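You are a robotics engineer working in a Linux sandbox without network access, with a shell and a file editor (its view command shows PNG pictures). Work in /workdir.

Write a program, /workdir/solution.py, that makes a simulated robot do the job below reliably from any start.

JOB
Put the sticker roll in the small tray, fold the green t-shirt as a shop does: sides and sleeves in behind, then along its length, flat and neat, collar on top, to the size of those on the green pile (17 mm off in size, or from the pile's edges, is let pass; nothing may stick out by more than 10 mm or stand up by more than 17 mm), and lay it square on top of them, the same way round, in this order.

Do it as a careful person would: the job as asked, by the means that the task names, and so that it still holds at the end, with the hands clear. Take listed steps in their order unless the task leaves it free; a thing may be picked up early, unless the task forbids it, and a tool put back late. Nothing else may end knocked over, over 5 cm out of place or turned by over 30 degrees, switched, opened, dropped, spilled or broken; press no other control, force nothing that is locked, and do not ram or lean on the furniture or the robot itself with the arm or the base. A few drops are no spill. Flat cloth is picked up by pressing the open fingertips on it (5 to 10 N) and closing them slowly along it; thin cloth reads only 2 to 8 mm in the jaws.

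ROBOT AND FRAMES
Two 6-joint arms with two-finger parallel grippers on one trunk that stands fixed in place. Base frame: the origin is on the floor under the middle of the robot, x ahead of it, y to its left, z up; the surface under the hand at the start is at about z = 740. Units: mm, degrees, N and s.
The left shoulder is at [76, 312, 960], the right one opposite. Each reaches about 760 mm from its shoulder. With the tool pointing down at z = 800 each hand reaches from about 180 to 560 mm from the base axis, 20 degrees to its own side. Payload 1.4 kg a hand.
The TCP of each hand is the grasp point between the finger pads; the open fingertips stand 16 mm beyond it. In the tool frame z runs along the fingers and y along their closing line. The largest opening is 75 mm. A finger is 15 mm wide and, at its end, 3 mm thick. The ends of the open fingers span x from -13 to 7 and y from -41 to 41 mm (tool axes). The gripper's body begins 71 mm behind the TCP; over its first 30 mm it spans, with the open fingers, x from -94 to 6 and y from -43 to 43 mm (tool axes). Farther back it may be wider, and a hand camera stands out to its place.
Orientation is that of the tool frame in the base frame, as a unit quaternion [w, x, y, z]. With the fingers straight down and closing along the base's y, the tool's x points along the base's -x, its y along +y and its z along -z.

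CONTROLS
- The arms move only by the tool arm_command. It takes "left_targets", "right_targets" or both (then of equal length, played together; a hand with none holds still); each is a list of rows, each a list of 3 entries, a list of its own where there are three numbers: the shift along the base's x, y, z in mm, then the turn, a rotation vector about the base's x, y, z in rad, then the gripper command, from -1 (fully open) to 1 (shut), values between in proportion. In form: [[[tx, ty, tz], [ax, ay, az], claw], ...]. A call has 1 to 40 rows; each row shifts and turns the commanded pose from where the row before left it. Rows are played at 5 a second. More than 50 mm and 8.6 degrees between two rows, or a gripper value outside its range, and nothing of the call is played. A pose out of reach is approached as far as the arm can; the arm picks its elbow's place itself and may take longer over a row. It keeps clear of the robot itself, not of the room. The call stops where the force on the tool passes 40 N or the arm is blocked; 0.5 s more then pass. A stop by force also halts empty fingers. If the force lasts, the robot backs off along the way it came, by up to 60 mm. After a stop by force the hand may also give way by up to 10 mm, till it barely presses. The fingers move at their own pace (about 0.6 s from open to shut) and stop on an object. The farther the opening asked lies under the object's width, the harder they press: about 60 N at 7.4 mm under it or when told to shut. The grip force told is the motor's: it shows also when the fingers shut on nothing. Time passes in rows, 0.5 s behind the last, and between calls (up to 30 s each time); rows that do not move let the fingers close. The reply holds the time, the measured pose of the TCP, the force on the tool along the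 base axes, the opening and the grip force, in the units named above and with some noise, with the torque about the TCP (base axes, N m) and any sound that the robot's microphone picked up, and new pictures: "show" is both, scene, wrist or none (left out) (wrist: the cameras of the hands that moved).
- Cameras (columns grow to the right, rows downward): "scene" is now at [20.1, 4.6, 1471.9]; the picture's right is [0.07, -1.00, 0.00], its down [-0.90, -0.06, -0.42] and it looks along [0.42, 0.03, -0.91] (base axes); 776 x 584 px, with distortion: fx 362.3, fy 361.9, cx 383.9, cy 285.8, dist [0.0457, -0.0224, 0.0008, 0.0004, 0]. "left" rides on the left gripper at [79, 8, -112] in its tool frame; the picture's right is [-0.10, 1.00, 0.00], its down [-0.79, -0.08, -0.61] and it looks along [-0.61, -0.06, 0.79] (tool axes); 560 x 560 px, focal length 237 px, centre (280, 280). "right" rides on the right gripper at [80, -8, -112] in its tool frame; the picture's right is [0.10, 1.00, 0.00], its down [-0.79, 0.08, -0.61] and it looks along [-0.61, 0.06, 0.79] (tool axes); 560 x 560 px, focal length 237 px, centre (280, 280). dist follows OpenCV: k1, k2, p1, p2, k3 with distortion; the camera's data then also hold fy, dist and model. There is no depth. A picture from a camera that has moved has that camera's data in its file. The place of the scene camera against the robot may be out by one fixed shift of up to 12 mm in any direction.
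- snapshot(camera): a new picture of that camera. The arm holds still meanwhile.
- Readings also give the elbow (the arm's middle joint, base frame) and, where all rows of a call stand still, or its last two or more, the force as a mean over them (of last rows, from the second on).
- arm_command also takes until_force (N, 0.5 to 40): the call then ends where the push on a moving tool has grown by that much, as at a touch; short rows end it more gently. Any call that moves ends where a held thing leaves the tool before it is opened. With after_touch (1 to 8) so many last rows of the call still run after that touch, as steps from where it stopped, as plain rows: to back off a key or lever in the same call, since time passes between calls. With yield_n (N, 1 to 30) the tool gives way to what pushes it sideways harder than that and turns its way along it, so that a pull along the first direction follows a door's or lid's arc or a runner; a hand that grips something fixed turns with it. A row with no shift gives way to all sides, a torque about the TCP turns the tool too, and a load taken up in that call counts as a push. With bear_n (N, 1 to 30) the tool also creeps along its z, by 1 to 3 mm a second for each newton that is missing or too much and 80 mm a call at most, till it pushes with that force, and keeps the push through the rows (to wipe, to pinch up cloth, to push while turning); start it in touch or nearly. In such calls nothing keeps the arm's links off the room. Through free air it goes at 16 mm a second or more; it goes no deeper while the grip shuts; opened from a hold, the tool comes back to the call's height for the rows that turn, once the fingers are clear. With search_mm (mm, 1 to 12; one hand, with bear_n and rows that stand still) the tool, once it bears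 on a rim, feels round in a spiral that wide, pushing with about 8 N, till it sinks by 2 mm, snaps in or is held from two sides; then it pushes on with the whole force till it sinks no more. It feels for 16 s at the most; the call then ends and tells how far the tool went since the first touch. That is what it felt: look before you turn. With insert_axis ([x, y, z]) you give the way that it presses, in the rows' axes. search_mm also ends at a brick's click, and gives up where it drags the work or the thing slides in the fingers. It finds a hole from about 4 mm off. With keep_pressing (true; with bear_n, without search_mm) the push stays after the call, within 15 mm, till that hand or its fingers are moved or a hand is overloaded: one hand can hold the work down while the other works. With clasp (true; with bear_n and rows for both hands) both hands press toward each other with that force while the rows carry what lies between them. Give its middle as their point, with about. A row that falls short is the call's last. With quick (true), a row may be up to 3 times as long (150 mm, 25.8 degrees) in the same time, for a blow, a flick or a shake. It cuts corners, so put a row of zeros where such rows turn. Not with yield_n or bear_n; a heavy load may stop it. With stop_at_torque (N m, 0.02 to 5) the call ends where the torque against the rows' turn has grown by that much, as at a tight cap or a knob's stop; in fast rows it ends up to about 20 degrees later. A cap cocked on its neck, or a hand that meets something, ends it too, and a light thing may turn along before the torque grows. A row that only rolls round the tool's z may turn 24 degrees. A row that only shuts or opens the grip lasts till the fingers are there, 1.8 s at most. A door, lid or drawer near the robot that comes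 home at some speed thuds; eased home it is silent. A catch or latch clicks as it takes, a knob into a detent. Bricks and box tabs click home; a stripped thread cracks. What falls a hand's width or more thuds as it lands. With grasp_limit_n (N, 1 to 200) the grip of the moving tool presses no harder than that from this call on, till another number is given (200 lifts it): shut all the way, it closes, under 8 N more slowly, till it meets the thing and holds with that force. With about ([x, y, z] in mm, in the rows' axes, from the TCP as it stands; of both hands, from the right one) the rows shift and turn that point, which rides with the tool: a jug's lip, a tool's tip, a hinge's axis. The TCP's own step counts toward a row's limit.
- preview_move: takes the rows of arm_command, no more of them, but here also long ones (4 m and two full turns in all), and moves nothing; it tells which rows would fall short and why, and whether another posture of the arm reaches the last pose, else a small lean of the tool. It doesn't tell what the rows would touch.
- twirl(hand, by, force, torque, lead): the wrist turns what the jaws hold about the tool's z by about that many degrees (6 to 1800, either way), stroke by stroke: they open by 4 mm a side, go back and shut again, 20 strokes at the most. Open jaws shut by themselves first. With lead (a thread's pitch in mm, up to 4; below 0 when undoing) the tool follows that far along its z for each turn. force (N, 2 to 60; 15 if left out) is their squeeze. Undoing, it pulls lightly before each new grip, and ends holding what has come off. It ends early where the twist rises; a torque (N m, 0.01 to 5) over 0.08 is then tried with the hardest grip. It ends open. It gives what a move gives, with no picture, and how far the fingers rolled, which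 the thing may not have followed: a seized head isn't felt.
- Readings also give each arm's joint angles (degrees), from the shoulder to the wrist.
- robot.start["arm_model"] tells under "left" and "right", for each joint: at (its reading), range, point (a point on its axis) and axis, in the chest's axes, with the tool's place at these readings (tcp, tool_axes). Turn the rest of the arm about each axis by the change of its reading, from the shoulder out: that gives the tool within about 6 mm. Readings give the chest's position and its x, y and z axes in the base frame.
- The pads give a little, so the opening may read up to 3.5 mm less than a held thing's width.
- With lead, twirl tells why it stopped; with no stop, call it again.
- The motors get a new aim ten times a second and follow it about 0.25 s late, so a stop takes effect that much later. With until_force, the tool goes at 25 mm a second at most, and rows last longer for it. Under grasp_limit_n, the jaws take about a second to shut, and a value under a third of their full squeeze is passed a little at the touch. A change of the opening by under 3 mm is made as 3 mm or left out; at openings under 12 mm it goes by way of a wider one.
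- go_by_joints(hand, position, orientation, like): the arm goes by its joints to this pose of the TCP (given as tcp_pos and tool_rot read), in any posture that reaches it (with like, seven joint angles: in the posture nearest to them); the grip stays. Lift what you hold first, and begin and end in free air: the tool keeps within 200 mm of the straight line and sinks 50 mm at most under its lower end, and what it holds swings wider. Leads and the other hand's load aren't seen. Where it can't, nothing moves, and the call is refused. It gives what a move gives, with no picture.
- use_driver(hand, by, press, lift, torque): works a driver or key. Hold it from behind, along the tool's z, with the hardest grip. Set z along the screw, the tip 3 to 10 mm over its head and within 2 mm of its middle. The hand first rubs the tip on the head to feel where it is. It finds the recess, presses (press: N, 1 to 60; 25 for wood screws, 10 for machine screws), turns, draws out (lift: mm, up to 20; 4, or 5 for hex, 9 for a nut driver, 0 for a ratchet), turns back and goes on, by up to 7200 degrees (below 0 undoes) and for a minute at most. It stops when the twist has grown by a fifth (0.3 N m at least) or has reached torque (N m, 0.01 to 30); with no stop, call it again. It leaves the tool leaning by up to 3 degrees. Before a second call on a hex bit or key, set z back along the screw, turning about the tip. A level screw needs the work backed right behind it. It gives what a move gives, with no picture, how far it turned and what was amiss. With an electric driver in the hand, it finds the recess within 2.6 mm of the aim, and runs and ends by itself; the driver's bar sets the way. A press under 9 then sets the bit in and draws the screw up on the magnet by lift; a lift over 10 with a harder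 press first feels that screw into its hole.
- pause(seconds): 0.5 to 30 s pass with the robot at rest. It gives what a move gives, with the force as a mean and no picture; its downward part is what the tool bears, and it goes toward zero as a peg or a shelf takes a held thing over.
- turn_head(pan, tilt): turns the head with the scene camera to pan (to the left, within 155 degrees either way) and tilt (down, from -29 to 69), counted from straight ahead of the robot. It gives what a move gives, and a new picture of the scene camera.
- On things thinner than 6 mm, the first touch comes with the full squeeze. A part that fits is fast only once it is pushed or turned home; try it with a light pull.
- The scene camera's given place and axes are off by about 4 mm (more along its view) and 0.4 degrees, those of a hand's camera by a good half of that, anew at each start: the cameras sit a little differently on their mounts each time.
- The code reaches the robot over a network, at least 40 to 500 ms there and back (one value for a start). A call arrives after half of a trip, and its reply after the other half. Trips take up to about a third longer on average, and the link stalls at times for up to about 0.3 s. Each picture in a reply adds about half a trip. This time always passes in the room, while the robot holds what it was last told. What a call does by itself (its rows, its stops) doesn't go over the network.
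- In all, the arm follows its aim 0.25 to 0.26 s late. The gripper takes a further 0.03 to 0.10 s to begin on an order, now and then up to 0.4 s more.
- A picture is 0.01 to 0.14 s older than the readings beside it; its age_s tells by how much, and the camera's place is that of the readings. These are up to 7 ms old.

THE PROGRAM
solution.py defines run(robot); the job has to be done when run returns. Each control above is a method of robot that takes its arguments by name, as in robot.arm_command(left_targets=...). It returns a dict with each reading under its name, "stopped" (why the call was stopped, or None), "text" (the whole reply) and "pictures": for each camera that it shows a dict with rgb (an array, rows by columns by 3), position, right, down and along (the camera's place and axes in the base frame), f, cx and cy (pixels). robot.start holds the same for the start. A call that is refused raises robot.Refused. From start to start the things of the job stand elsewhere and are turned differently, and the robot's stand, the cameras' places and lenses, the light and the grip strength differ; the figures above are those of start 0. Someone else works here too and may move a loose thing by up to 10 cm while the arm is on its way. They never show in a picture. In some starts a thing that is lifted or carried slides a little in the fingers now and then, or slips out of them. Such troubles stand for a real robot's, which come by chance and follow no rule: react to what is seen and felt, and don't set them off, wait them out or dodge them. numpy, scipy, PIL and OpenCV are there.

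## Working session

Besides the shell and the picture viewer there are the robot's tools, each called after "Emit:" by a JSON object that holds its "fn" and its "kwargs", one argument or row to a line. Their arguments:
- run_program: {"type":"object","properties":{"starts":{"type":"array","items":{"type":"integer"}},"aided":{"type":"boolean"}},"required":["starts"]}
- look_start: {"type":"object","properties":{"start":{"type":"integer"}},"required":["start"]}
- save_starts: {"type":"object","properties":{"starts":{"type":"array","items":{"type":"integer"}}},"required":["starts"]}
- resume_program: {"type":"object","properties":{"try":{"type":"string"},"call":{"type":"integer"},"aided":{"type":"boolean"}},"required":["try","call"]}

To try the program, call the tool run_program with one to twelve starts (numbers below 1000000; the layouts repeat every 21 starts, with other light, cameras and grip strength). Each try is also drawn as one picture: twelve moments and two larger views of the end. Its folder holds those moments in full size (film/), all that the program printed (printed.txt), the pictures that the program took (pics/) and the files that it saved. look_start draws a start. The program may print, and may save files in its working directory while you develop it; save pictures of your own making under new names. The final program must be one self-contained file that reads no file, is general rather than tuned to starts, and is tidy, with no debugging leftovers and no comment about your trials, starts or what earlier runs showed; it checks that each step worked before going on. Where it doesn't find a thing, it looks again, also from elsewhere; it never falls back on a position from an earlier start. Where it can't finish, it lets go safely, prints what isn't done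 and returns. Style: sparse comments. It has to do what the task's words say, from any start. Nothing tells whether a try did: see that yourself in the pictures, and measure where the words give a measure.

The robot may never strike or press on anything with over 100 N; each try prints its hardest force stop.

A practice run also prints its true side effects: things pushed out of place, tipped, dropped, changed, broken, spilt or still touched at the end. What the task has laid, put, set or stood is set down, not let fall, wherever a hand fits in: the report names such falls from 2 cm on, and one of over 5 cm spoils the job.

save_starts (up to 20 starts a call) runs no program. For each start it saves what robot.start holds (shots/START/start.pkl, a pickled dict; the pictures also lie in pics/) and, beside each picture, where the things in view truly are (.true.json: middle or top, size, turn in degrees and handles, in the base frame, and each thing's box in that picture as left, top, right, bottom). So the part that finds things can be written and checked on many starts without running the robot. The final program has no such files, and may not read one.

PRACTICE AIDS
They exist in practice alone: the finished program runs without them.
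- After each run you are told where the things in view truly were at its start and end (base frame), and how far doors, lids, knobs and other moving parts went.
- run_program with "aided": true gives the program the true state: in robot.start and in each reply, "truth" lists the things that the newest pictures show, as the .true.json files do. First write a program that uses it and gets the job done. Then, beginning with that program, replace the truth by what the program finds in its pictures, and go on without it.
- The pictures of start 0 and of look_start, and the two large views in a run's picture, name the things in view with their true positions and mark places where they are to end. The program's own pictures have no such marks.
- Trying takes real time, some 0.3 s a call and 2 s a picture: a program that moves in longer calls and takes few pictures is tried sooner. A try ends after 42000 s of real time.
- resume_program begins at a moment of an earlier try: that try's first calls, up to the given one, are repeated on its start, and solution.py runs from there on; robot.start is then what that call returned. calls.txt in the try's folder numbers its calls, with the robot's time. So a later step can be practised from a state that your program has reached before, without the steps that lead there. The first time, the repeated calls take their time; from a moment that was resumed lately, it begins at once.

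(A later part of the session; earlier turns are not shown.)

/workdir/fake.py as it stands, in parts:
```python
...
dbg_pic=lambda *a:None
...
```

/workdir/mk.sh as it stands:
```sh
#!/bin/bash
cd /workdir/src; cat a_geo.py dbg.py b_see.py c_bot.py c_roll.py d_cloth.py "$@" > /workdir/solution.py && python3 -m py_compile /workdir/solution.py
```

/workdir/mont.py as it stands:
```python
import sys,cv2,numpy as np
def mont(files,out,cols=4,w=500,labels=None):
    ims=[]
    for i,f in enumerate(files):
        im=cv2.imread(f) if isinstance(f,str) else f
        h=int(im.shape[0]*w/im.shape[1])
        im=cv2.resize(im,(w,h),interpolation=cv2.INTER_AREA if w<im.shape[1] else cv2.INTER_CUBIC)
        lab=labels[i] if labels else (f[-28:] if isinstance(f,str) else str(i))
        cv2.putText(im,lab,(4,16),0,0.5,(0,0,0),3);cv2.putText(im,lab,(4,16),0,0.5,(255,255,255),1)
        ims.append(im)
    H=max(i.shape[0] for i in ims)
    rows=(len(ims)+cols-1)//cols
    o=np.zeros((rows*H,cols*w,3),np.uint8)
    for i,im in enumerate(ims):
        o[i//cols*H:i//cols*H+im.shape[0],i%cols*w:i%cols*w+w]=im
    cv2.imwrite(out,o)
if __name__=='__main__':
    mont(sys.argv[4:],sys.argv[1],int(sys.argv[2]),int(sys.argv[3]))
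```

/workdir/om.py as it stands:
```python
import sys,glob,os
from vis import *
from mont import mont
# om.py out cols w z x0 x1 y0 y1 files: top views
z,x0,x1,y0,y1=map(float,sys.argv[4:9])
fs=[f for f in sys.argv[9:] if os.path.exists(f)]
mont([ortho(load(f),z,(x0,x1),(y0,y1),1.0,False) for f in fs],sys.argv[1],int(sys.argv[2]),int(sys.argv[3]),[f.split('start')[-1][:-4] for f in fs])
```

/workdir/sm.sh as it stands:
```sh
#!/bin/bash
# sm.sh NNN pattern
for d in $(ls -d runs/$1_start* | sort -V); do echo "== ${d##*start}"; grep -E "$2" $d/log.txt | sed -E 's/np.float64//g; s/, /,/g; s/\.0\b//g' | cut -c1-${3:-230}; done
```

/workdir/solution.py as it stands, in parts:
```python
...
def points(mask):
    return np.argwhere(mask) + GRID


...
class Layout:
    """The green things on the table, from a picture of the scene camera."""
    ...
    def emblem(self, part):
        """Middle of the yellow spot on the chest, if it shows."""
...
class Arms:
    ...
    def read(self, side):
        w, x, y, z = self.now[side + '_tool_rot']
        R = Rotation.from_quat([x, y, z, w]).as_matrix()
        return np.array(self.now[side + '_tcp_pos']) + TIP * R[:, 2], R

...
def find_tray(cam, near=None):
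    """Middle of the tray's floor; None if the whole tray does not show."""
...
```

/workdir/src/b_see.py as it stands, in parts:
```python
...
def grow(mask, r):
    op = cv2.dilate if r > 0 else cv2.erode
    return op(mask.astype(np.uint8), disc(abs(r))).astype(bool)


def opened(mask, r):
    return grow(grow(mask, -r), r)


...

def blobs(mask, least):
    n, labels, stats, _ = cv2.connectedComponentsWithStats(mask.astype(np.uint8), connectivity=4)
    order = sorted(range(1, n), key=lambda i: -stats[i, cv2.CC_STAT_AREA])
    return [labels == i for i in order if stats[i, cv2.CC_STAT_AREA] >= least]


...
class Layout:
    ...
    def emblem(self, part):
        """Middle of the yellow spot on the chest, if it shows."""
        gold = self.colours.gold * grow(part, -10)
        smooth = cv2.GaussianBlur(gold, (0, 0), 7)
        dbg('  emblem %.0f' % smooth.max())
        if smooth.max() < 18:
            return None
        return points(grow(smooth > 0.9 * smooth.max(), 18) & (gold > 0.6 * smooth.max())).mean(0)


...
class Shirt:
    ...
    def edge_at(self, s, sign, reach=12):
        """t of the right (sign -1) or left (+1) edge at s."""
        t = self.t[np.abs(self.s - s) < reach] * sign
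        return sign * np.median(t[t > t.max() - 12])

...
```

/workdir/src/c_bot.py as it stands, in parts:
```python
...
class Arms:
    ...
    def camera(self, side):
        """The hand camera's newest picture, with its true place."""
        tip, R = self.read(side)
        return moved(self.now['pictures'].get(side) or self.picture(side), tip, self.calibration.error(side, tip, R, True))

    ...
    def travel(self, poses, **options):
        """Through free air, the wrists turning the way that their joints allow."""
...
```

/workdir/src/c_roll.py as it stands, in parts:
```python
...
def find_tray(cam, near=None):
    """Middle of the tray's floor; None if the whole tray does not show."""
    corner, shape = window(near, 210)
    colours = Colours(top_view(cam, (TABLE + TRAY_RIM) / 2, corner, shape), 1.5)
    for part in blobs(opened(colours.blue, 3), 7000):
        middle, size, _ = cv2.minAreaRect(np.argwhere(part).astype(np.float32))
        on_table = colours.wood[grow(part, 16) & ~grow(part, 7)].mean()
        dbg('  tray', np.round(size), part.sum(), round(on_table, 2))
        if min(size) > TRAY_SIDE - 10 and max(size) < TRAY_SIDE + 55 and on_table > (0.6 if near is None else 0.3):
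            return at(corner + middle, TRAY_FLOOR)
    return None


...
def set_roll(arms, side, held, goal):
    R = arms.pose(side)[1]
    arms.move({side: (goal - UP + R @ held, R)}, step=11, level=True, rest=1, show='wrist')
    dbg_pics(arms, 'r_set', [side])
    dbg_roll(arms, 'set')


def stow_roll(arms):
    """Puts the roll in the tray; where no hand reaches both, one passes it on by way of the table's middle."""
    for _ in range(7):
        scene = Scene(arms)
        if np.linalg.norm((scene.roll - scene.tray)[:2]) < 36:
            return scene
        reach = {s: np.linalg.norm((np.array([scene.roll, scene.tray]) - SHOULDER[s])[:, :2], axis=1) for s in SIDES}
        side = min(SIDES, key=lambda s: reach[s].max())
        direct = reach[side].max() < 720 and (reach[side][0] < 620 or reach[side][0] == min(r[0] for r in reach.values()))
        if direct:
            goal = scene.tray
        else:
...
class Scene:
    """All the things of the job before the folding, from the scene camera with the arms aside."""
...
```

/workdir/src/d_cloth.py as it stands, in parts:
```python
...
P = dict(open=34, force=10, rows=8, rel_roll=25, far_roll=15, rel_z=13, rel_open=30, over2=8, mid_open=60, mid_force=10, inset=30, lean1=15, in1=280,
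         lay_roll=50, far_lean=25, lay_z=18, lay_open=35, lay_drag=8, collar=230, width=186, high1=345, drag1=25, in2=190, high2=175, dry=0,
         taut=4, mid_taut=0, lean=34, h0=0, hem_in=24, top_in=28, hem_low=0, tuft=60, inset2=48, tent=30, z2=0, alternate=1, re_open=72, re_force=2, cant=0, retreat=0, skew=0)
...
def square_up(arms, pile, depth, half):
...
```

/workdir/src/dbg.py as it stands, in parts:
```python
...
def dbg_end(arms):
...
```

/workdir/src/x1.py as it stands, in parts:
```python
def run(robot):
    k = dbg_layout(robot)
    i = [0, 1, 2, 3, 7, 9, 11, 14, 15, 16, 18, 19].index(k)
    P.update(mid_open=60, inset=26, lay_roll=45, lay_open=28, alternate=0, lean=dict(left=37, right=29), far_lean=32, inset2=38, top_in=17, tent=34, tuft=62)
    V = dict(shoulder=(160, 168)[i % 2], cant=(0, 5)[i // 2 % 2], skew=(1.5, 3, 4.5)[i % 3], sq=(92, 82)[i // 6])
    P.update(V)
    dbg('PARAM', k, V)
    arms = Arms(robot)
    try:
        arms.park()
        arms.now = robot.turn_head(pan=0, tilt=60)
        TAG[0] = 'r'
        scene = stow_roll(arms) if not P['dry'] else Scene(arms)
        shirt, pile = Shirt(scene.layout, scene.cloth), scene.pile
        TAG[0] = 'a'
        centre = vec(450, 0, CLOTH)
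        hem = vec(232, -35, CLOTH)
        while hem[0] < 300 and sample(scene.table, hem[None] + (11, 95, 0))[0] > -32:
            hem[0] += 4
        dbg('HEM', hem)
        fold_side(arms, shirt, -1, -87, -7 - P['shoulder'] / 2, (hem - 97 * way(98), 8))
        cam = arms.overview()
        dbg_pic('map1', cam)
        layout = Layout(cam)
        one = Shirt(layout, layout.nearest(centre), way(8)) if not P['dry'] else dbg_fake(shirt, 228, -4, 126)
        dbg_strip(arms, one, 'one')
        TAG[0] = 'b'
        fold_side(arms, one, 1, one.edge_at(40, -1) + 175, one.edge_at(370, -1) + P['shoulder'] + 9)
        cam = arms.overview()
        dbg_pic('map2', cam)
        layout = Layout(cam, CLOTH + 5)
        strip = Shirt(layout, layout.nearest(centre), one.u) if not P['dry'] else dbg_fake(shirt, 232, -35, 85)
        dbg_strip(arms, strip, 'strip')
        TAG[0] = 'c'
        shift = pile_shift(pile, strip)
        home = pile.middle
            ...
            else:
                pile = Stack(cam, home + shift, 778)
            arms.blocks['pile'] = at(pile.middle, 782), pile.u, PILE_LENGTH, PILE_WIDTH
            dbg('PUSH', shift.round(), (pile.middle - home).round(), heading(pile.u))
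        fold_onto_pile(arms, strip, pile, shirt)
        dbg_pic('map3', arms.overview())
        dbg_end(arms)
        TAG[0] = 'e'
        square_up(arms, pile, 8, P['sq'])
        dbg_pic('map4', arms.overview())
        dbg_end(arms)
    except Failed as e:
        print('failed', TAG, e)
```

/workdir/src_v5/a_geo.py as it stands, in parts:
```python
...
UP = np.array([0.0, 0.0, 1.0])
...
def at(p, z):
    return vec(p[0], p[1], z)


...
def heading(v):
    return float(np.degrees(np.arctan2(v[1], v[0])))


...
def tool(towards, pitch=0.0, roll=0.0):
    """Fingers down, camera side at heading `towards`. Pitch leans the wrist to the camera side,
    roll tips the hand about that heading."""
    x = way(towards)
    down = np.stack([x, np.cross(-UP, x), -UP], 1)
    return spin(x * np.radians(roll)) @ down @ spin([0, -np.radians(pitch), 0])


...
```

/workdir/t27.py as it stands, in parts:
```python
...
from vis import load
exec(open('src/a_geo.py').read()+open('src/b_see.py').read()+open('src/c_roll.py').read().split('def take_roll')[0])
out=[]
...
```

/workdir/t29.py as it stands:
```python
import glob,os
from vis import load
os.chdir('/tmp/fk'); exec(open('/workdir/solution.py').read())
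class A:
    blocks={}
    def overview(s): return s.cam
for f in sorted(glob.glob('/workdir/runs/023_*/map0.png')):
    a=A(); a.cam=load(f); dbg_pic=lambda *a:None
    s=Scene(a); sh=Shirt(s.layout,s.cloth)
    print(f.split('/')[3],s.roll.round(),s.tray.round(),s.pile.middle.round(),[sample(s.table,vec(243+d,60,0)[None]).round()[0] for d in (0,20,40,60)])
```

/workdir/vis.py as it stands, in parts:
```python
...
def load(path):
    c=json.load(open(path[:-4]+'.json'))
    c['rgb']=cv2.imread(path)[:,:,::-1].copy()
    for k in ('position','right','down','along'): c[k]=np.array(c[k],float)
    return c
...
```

```bash
cd /workdir && python3 sum.py 024 | cut -c1-200; python3 hang.py 024 | cut -c1-140; python3 om.py pics/m3.png 4 330 795 220 600 -460 -70 $(for k in 1 7 9 15 16 18; do echo runs/024_start$k/map3.png runs/024_start$k/map4.png; done) runs/024_start{2,3,11,19}/d_down0_scene.png
```

```text
0 shoulder 160 cant 0 skew 1.5 sq 92 lack0 prev0 short0
1 shoulder 168 cant 0 skew 3 sq 92 
   a 4.1/3.3 w[241,243,247] sp-41 len440 own[111,-67,6,165] top767 b 3.3/3.7 w[176,168,166,161,163] sp1 len434 own[37,-34,62,-69] top763 
   c 5.2/7.0 d 6.7/7.0 LAY 13 12 LAY 4 4 
   END top 814 [[-105,-82],[-113,79],[94,-105],[97,89]] own [[84,82],[71,-27],[71,35],[24,-61]] neck [103,5] centre [-8,-1]  
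   END top 815 [[-104,-84],[-113,79],[94,-98],[97,90]] own [[84,82],[71,-25],[72,35],[25,-59]] neck [104,6] centre [-8,-1]  lack0 prev0 short0
2 shoulder 160 cant 5 skew 4.5 sq 92 
   a 3.9/3.4 w[250,248,250] sp-38 len453 own[120,-68,12,173] top768 b 3.5/3.4 w[176,166,160,155,156] sp6 len451 own[31,-25,84,-55] top764 
   c 5.2/5.2 d 6.6/7.0 LAY 15 -15 lack0 prev0 short0
3 shoulder 168 cant 5 skew 1.5 sq 92 
   a 4.7/4.0 w[241,244,250] sp-36 len442 own[121,-62,21,195] top762 b 3.4/3.4 w[177,169,164,165,169] sp3 len435 own[43,-22,70,-60] top762 
   c 5.3/6.5 d 6.8/7.4 lack0 prev0 short0
7 shoulder 160 cant 0 skew 3 sq 92 
   a 4.4/4.1 w[252,248,249] sp-34 len443 own[126,-68,22,161] top767 b 3.6/3.6 w[177,167,162,155,156] sp3 len434 own[37,-25,84,-45] top764 
   c 5.3/6.5 d 6.6/7.3 LAY 11 -10 LAY 4 -2 
   END top 825 [[-99,-76],[-109,85],[100,-69],[77,110]] own [[94,66],[87,-5],[45,74],[9,-52]] neck [107,5] centre [-7,9]  
   END top 824 [[-98,-76],[-109,83],[102,-69],[75,109]] own [[95,66],[88,-4],[46,73],[10,-52]] neck [107,4] centre [-6,9]  lack0 prev0 short0
9 shoulder 168 cant 0 skew 4.5 sq 92 
   a 3.9/3.9 w[254,250,252] sp-36 len436 own[120,-77,-6,161] top765 b 3.1/3.5 w[174,167,164,160,162] sp-4 len428 own[22,-29,48,-69] top765 
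   c 6.2/5.1 d 6.6/6.6 LAY 17 9 LAY 12 1 
   END top 816 [[-122,-78],[-124,86],[91,-94],[94,95]] own [[48,66],[58,-17],[36,27],[40,-45]] neck [102,-4] centre [-21,7]  
   END top 816 [[-122,-78],[-124,86],[93,-91],[93,95]] own [[48,66],[58,-17],[36,27],[41,-45]] neck [102,-4] centre [-21,7]  lack0 prev0 short0
11 shoulder 160 cant 5 skew 1.5 sq 82 
   a 4.2/3.7 w[252,252,252] sp-38 len448 own[130,-72,25,164] top768 b 3.5/3.7 w[175,168,166,164,169] sp2 len438 own[33,-17,74,-58] top764 
   c 6.6/6.4 d 7.0/7.3 lack0 prev0 short0
14 shoulder 168 cant 5 skew 3 sq 82 
   a 3.4/3.9 lack4 prev3 short1
15 shoulder 160 cant 0 skew 4.5 sq 82 
   a 4.0/4.0 w[251,256,257] sp-37 len443 own[129,-57,31,193] top763 b 4.3/3.6 w[173,165,160,155,153] sp10 len455 own[33,-9,89,-48] top764 
   c 5.0/6.5 d 7.2/7.9 LAY 4 14 LAY 6 2 
   END top 820 [[-94,-80],[-97,80],[95,-88],[95,72]] own [[76,58],[97,-26],[38,69],[2,-57]] neck [94,0] centre [-10,-2]  
   END top 821 [[-95,-81],[-98,81],[94,-79],[95,74]] own [[76,59],[96,-24],[38,70],[4,-54]] neck [93,1] centre [-10,-1]  lack0 prev1 short0
16 shoulder 168 cant 0 skew 1.5 sq 82 
   a 4.0/4.0 w[249,243,246] sp-43 len439 own[120,-80,5,155] top767 b 3.6/3.2 w[173,163,159,153,157] sp-10 len431 own[26,-22,73,-66] top764 
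   c 5.0/6.1 d 6.8/7.2 LAY 6 -31 LAY 7 -5 
   END top 815 [[-108,-64],[-110,87],[84,-108],[109,74]] own [[84,65],[89,-7],[73,52],[22,-61]] neck [107,-14] centre [-7,7]  
   END top 815 [[-109,-62],[-111,88],[89,-96],[108,75]] own [[83,66],[88,-5],[72,53],[22,-59]] neck [107,-12] centre [-8,9]  lack0 prev0 short0
18 shoulder 160 cant 5 skew 3 sq 82 
   a 3.8/3.8 w[246,248,251] sp-38 len447 own[121,-67,19,180] top765 b 3.8/4.1 w[182,172,168,161,160] sp4 len443 own[41,-30,7,-63] top764 
   c 6.2/6.5 d 6.5/8.4 LAY 1 -38 LAY 8 -2 
   END top 822 [[-93,-74],[-108,86],[84,-95],[77,116]] own [[90,100],[97,2],[50,40],[-9,-64]] neck [100,-6] centre [-8,8]  
   END top 822 [[-94,-75],[-109,84],[109,-63],[68,126]] own [[88,101],[97,1],[50,38],[-9,-67]] neck [100,-7] centre [-9,6]  lack0 prev0 short0
19 shoulder 168 cant 5 skew 4.5 sq 82 
   a 4.4/4.4 w[251,251,255] sp-39 len446 own[123,-89,14,166] top764 b 4.0/3.4 w[164,160,160,155,159] sp-2 len441 own[19,-39,76,-65] top762 
   c 6.1/6.8 d 6.8/7.2 lack0 prev0 short0
 1 sep [3, 95, 0] top 49 hem [-18, 55, -157] [-24, -35, -144] dhem 8 open 19 neck [30, -2, -166] dneck 1 [('l', 98, 40, -2), ('r', -83, 29, 
 2 sep [3, 84, 8] top 49 hem [-34, 73, -157] [-22, -22, -176] dhem 22 open 39 neck [39, -12, -158] dneck -25 [('l', 93, 47, -2), ('r', -89, 
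 3 sep [4, 91, 4] top 58 hem [-9, 81, -154] [-13, -8, -155] dhem 25 open 23 neck [27, -14, -142] dneck -26 [('l', 99, 44, -1), ('r', -84, 34
 7 sep [2, 86, 4] top 55 hem [-37, 54, -154] [-29, -6, -149] dhem 18 open -1 neck [40, 1, -152] dneck -12 [('l', 92, 45, -1), ('r', -87, 30,
 9 sep [8, 86, 4] top 50 hem [-23, 46, -137] [-9, -21, -148] dhem 15 open 16 neck [27, -8, -184] dneck 2 [('l', 93, 44, 0), ('r', -87, 31, 0
11 sep [0, 90, 7] top 51 hem [-31, 41, -142] [-33, -15, -156] dhem 5 open 5 neck [-5, -10, -154] dneck -18 [('l', 99, 43, -1), ('r', -82, 34
15 sep [2, 88, 5] top 46 hem [-50, 66, -166] [-39, -27, -166] dhem 7 open 50 neck [2, 10, -160] dneck -12 [('l', 93, 44, -1), ('r', -87, 30,
16 sep [4, 80, 8] top 48 hem [-16, 40, -149] [-17, -17, -154] dhem 9 open 9 neck [45, -35, -159] dneck -19 [('l', 94, 45, 0), ('r', -87, 31,
18 sep [0, 93, 6] top 50 hem [-11, 59, -162] [-8, -12, -161] dhem 17 open 0 neck [59, -23, -147] dneck -33 [('l', 95, 44, -3), ('r', -88, 33
19 sep [7, 81, 1] top 50 hem [-41, 14, -164] [-30, -27, -166] dhem 3 open -17 neck [19, 3, -144] dneck 4 [('l', 94, 47, 0), ('r', -87, 34, 0
```

View /workdir/pics/m3.png

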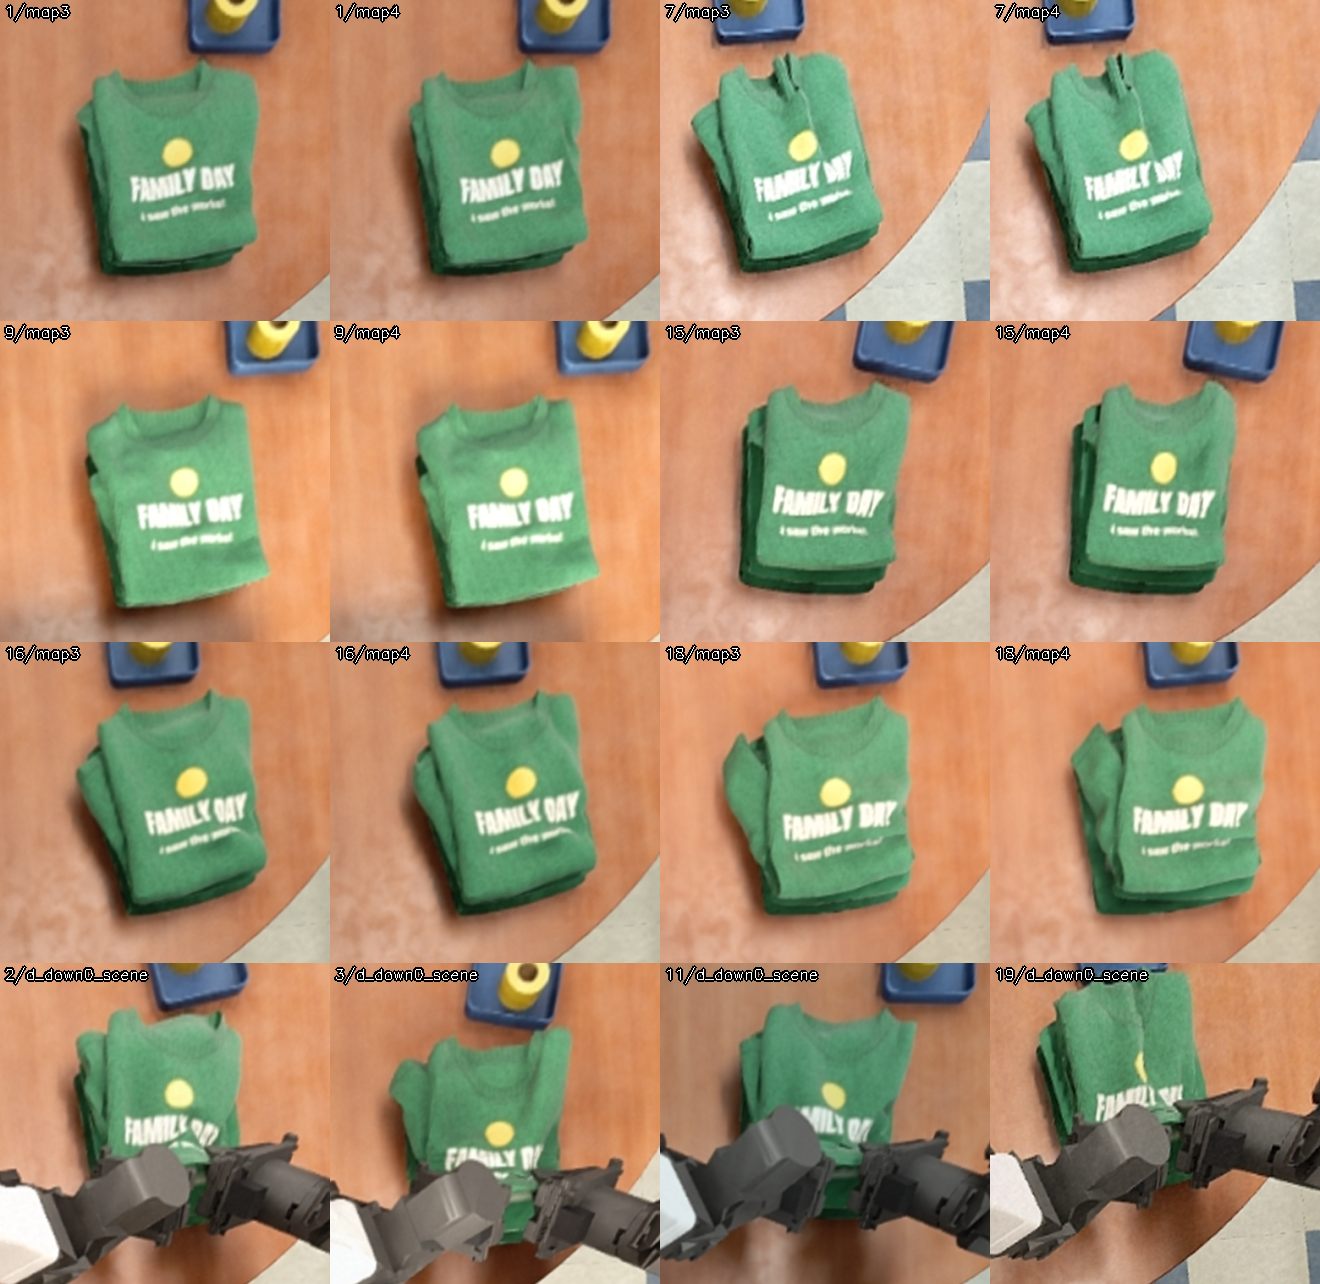

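```bash
cd /workdir && cat hc.py; python3 hc.py runs/024_start{1,9,16,18,3,7}/d_hang_scene.png runs/024_start{1,9,16,18,3,7}/d_over_scene.png; python3 mont.py pics/b.png 4 390 $(for k in 1 9 16 18; do echo runs/024_start$k/d_{over_left,over_right}.png; done)
```

```text
import cv2,sys
from mont import mont
fs=sys.argv[1:]
mont([cv2.imread(f)[195:315,335:455] for f in fs],'pics/a.png',6,260,[f.split('start')[1][:2] for f in fs])
```

View /workdir/pics/a.png

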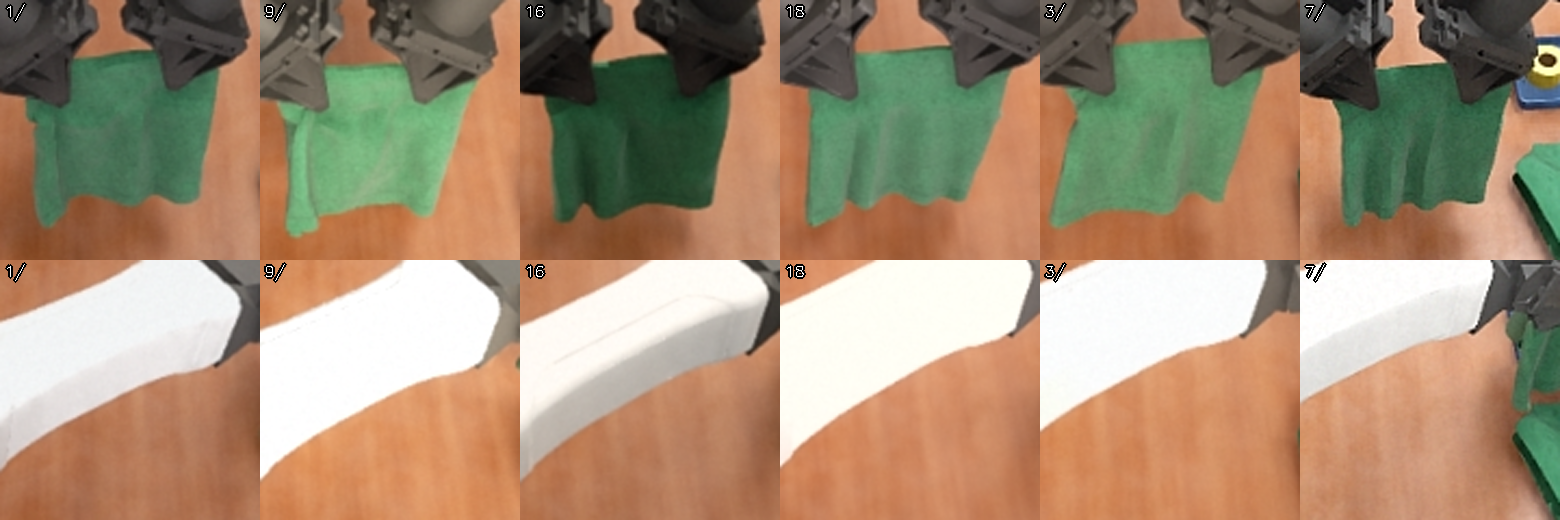

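View /workdir/pics/b.png

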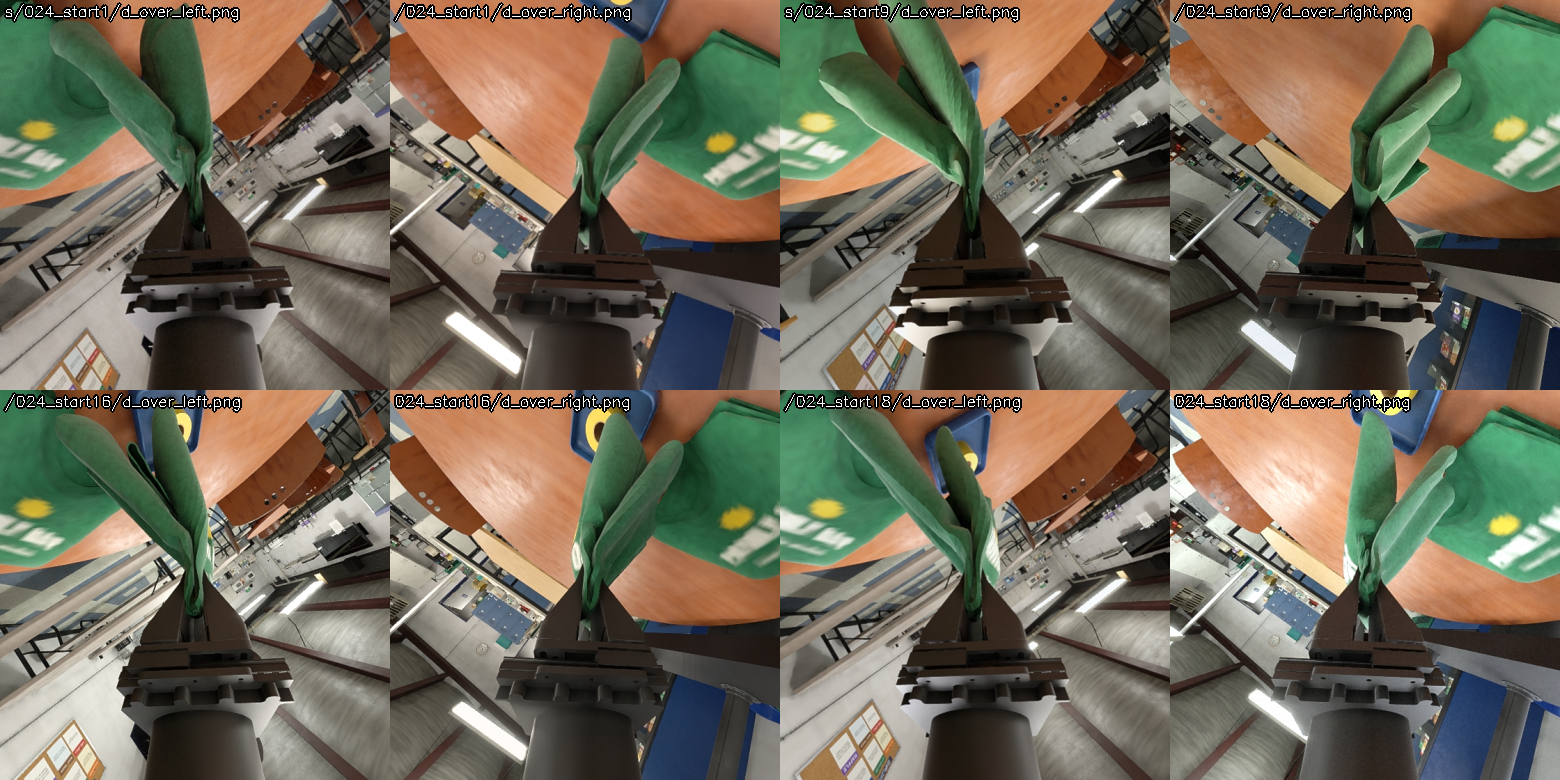

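```bash
cd /workdir && cat > t30.py <<'E'
import glob,os
from vis import load
os.chdir('/tmp/fk'); exec(open('/workdir/solution.py').read())
dbg=print
for k in (2,3,11,1):
    c=load('/workdir/runs/024_start%d/d_down0_scene.png'%k); l=Layout(c,802)
    print(k,[(p.sum(),points(p).mean(0).round(),l.emblem(p)) for p in l.parts])
c=load('/workdir/runs/024_start0/map0.png'); print(find_tray(c))
E
python3 t30.py; grep -E "ROLL|RT |TRAY|SCENE|outline|stopped|lack|preview" runs/024_start14/log.txt | sed -E 's/np.float64//g; s/, /,/g; s/\.0\b//g' | cut -c1-330 | head -50; ./sm.sh 024 'TRAY|RT set' 120 | paste - - - - - | cut -c1-330
```

```text
  emblem 70
2 [(np.int64(24025), array([ 459., -253.]), array([ 441.43715847, -278.43278689]))]
  emblem 0
3 [(np.int64(23774), array([ 436., -249.]), None)]
  emblem 0
11 [(np.int64(21726), array([ 472., -263.]), None)]
  emblem 101
1 [(np.int64(31111), array([ 439., -267.]), array([ 428.99422522, -275.29932628]))]
None
SCENE [498.09073359 202.53667954 740.        ] [ 658.50817871 -527.40983582  744.        ] [ 448.56928095 -495.43079781  778.        ]
  outline [2.8 4.6 4. ] [-0.6  0.1  0.5] step [2.8 4.6 4. ] n 281 misfit 0.15
ROLL left [502. 202. 740.] 4
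ROLL left [504. 199. 740.] 3
RT grip [('sticker',[501,198,754],0)]
RT brought [('sticker',[437,38,793],0)]
RT set [('sticker',[438,38,756],0)]
SCENE [436.82398453  36.95551257 740.        ] [ 658.63452148 -527.38619995  744.        ] [ 448.8461261  -495.42583835  778.        ]
  outline [ -0.3 -18.1 -12.7] [-3.2  2.2  0.4] step [ -0.2 -18.8 -13. ] n 484 misfit 0.21
ROLL right [434.  38. 740.] 3
ROLL right [432.  39. 740.] 3
RT grip [('sticker',[436,38,758],1)]
 t45 w163 n23 R [451,-15,785] F[1,2,-1] w32.5 [('r',-144,35,0)] stopped in row 5 (right hand): the held thing left the tool; the commanded pose is now the measured one 
RT brought [('sticker',[428,32,758],0),('small t',[650,-519,751],0)]
SCENE [428.67184466  32.42135922 740.        ] [ 658.480896   -527.45054626  744.        ] [ 449.63318458 -495.71383971  778.        ]
  outline [ -0.8 -16.3 -14.6] [-3.5  1.9  0. ] step [ 0.9 -1.4  1. ] n 540 misfit 0.18
ROLL right [426.  33. 740.] 2
ROLL right [424.  35. 740.] 3
RT grip [('sticker',[428,33,758],0)]
RT brought [('sticker',[598,-491,820],1),('small t',[650,-519,751],0)]
TRAY [ 658. -527.  744.] [ 638. -538.  744.]
RT brought [('sticker',[657,-513,807],3),('small t',[650,-519,751],0)]
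TRAY [ 658. -527.  744.] [ 656. -535.  744.]
RT set [('sticker',[655,-515,760],1),('small t',[650,-519,751],0)]
SCENE [ 664.078 -522.946  740.   ] [ 658.05865479 -527.29653931  744.        ] [ 449.26564807 -495.54721602  778.        ]
  outline [ 1.   2.3 -2.2] [-1.4 -0.   1.1] step [-2.4  0.4 -6.5] n 604 misfit 0.21
  outline [-4.3 -3.6 -5.4] [0.2 1.8 1.8] step [12.5  3.   2.5] n 556 misfit 0.21
  outline [ 1.1  2.7 -1.8] [-1.  -0.2  1.1] step [-3.1  0.2 -3.3] n 570 misfit 0.23
  outline [-3.7  2.1 -0.7] [0.3 2.7 1. ] step [1.5 4.6 3.4] n 555 misfit 0.23
  lack 15.5 8 {'left': array([ 276., 164.,1085.]),'right': array([ 671., 220.,1085.])}
  preview 8 right hand would fall short: row 35,36 (row 35: the arm is stretched; short by 13 mm and 2 degrees; no clear posture reaches the last pose from here)
  lack 15.2 13 {'left': array([ 276., 164.,1085.]),'right': array([ 671., 220.,1085.])}
  preview 13 right hand would fall short: row 35,36 (row 35: the arm is stretched; short by 10 mm and 1 degrees; no clear posture reaches the last pose from here)
  lack 14.6 19 {'left': array([ 276., 164.,1085.]),'right': array([ 671., 220.,1085.])}
  preview 19 right hand would fall short: row 35,36 (row 35: the arm is stretched; short by 10 mm and 1 degrees; no clear posture reaches the last pose from here)
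  lack 14 26 {'left': array([ 276., 164.,1085.]),'right': array([ 671., 220.,1085.])}
== 0	RT set [('sticker',[433,28,756],0),('small t',[611,-279,751],0)]	TRAY [ 618. -276.  744.] None	TRAY [ 618. -276.  744.] [ 616. -279.  744.]	RT set [('sticker',[614,-273,758],1),('small t',[611,-279,751],0)]
== 1	RT set [('sticker',[429,26,756],0)]	TRAY [ 632. -369.  744.] None	TRAY [ 632. -369.  744.] [ 635. -374.  744.]	RT set [('sticker',[624,-370,765],1),('small t',[627,-376,751],0)]
== 2	RT set [('sticker',[438,32,756],1),('small t',[631,-318,751],0)]	TRAY [ 648. -319.  744.] None	TRAY [ 648. -319.  744.] [ 641. -329.  744.]	RT set [('sticker',[642,-311,765],1),('small t',[631,-318,751],0)]
== 3	RT set [('sticker',[435,34,757],1),('small t',[621,-303,751],0)]	TRAY [ 618. -307.  744.] None	TRAY [ 618. -307.  744.] [ 624. -301.  744.]	RT set [('sticker',[613,-312,764],2),('small t',[621,-303,751],0)]
== 7	RT set [('sticker',[434,46,756],1),('small t',[636,-193,751],0)]	TRAY [ 645. -196.  744.] None	TRAY [ 645. -196.  744.] [ 646. -205.  744.]	RT set [('sticker',[639,-182,764],0),('small t',[636,-193,751],0)]
== 9	RT set [('sticker',[456,25,760],12)]	TRAY [ 631. -416.  744.] None	TRAY [ 631. -416.  744.] [ 637. -420.  744.]	RT set [('sticker',[639,-422,764],3),('small t',[646,-423,751],0)]
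== 11	RT set [('sticker',[426,42,756],0)]	TRAY [ 649. -412.  744.] None	TRAY [ 649. -412.  744.] [ 649. -422.  744.]	RT set [('sticker',[636,-394,758],1),('small t',[637,-403,751],0)]
== 14	RT set [('sticker',[438,38,756],0)]	TRAY [ 658. -527.  744.] [ 638. -538.  744.]	TRAY [ 658. -527.  744.] [ 656. -535.  744.]	RT set [('sticker',[655,-515,760],1),('small t',[650,-519,751],0)]
== 15	RT set [('sticker',[413,31,758],7),('small t',[601,-375,751],0)]	TRAY [ 629. -384.  744.] None	TRAY [ 629. -384.  744.] [ 614. -382.  744.]	RT set [('sticker',[614,-379,765],1),('small t',[601,-375,751],0)]
== 16	RT set [('sticker',[444,37,756],0),('small t',[642,-269,751],0)]	TRAY [ 643. -265.  744.] None	TRAY [ 643. -265.  744.] [ 647. -265.  744.]	RT set [('sticker',[640,-269,759],2),('small t',[642,-269,751],0)]
== 18	RT set [('sticker',[448,52,756],1),('small t',[640,-318,751],0)]	TRAY [ 645. -325.  744.] None	TRAY [ 645. -325.  744.] [ 644. -318.  744.]	RT set [('sticker',[640,-324,763],1),('small t',[640,-318,751],0)]
== 19	RT set [('sticker',[419,29,756],1),('small t',[657,-239,751],0)]	TRAY [ 675. -239.  744.] None	TRAY [ 675. -239.  744.] [ 669. -247.  744.]	RT set [('sticker',[665,-228,758],1),('small t',[657,-239,751],0)]
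```

```bash
cd /workdir && python3 - <<'E'
s=open('src/b_see.py').read()
s=s.replace("gold = self.colours.gold * grow(part, -10)","gold = self.colours.gold * grow(hull(part), -10) * ~grow(self.colours.wood, 3)")
s=s.replace('''def blobs(mask''','''def hull(mask):
    return cv2.fillConvexPoly(np.zeros(mask.shape, np.uint8), cv2.convexHull(cv2.findNonZero(mask.astype(np.uint8))), 1).astype(bool)


def blobs(mask''')
s=s.replace("smooth.max() < 18","smooth.max() < 24")
open('src/b_see.py','w').write(s)
s=open('src/c_roll.py').read()
s=s.replace("for part in blobs(opened(colours.blue, 3), 7000):","for part in map(hull, blobs(opened(colours.blue, 2), 3500)):")
s=s.replace("goal - UP + R @ held","goal - 3 * UP + R @ held")
open('src/c_roll.py','w').write(s)
s=open('src/x1.py').read()
s=s.replace("[0, 1, 2, 3, 7, 9, 11, 14, 15, 16, 18, 19]","[0, 3, 4, 7, 8, 10, 13, 14, 15, 16, 17, 18]").replace("inset2=38","inset2=34")
s=s.replace("V = dict(shoulder=(160, 168)[i % 2], cant=(0, 5)[i // 2 % 2], skew=(1.5, 3, 4.5)[i % 3], sq=(92, 82)[i // 6])","V = dict(shoulder=(172, 180)[i % 2], hem=(158, 168)[i // 2 % 2], skew=(0, 2.5, 5)[i % 3])")
s=s.replace("stow_roll(arms) if not P['dry'] else Scene(arms)","Scene(arms)").replace("hem[0] += 4","hem += (3, -4, 0)")
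s=s.replace("-1, -87, ","-1, -P['hem'] / 2, ").replace("one.edge_at(40, -1) + 175","one.edge_at(40, -1) + P['hem']")
s=s.replace("""        square_up(arms, pile, 8, P['sq'])
        dbg_pic('map4', arms.overview())
        dbg_end(arms)
""","""        arms.travel({'right': (at(pile.middle - 10 * pile.v, 880), tool(heading(-pile.v), -8))}, opening=75, rest=1, show='wrist')
        dbg_pic('above', arms.camera('right'))
""")
open('src/x1.py','w').write(s)
E
./mk.sh x1.py && python3 t30.py && python3 fake.py 3 | grep -E "lack|END" | cut -c1-80 && python3 t29.py | wc -l
```

```text
  emblem 71
2 [(np.int64(24025), array([ 459., -253.]), array([ 440.75523013, -278.44142259]))]
  emblem 92
3 [(np.int64(23774), array([ 436., -249.]), array([ 394.14108352, -267.04514673]))]
  emblem 70
11 [(np.int64(21726), array([ 472., -263.]), array([ 438.97608371, -271.85799701]))]
  emblem 101
1 [(np.int64(31111), array([ 439., -267.]), array([ 428.99422522, -275.29932628]))]
  tray [109. 116.] 11759 0.92
[ 617.24545288 -275.77075195  744.        ]
   !! row lack (np.float64(3.1), 20, 2)
   !! row lack (np.float64(3.1), 20, 7)
   !! row lack (np.float64(2.0), 0, 3)
END no truth
12
```

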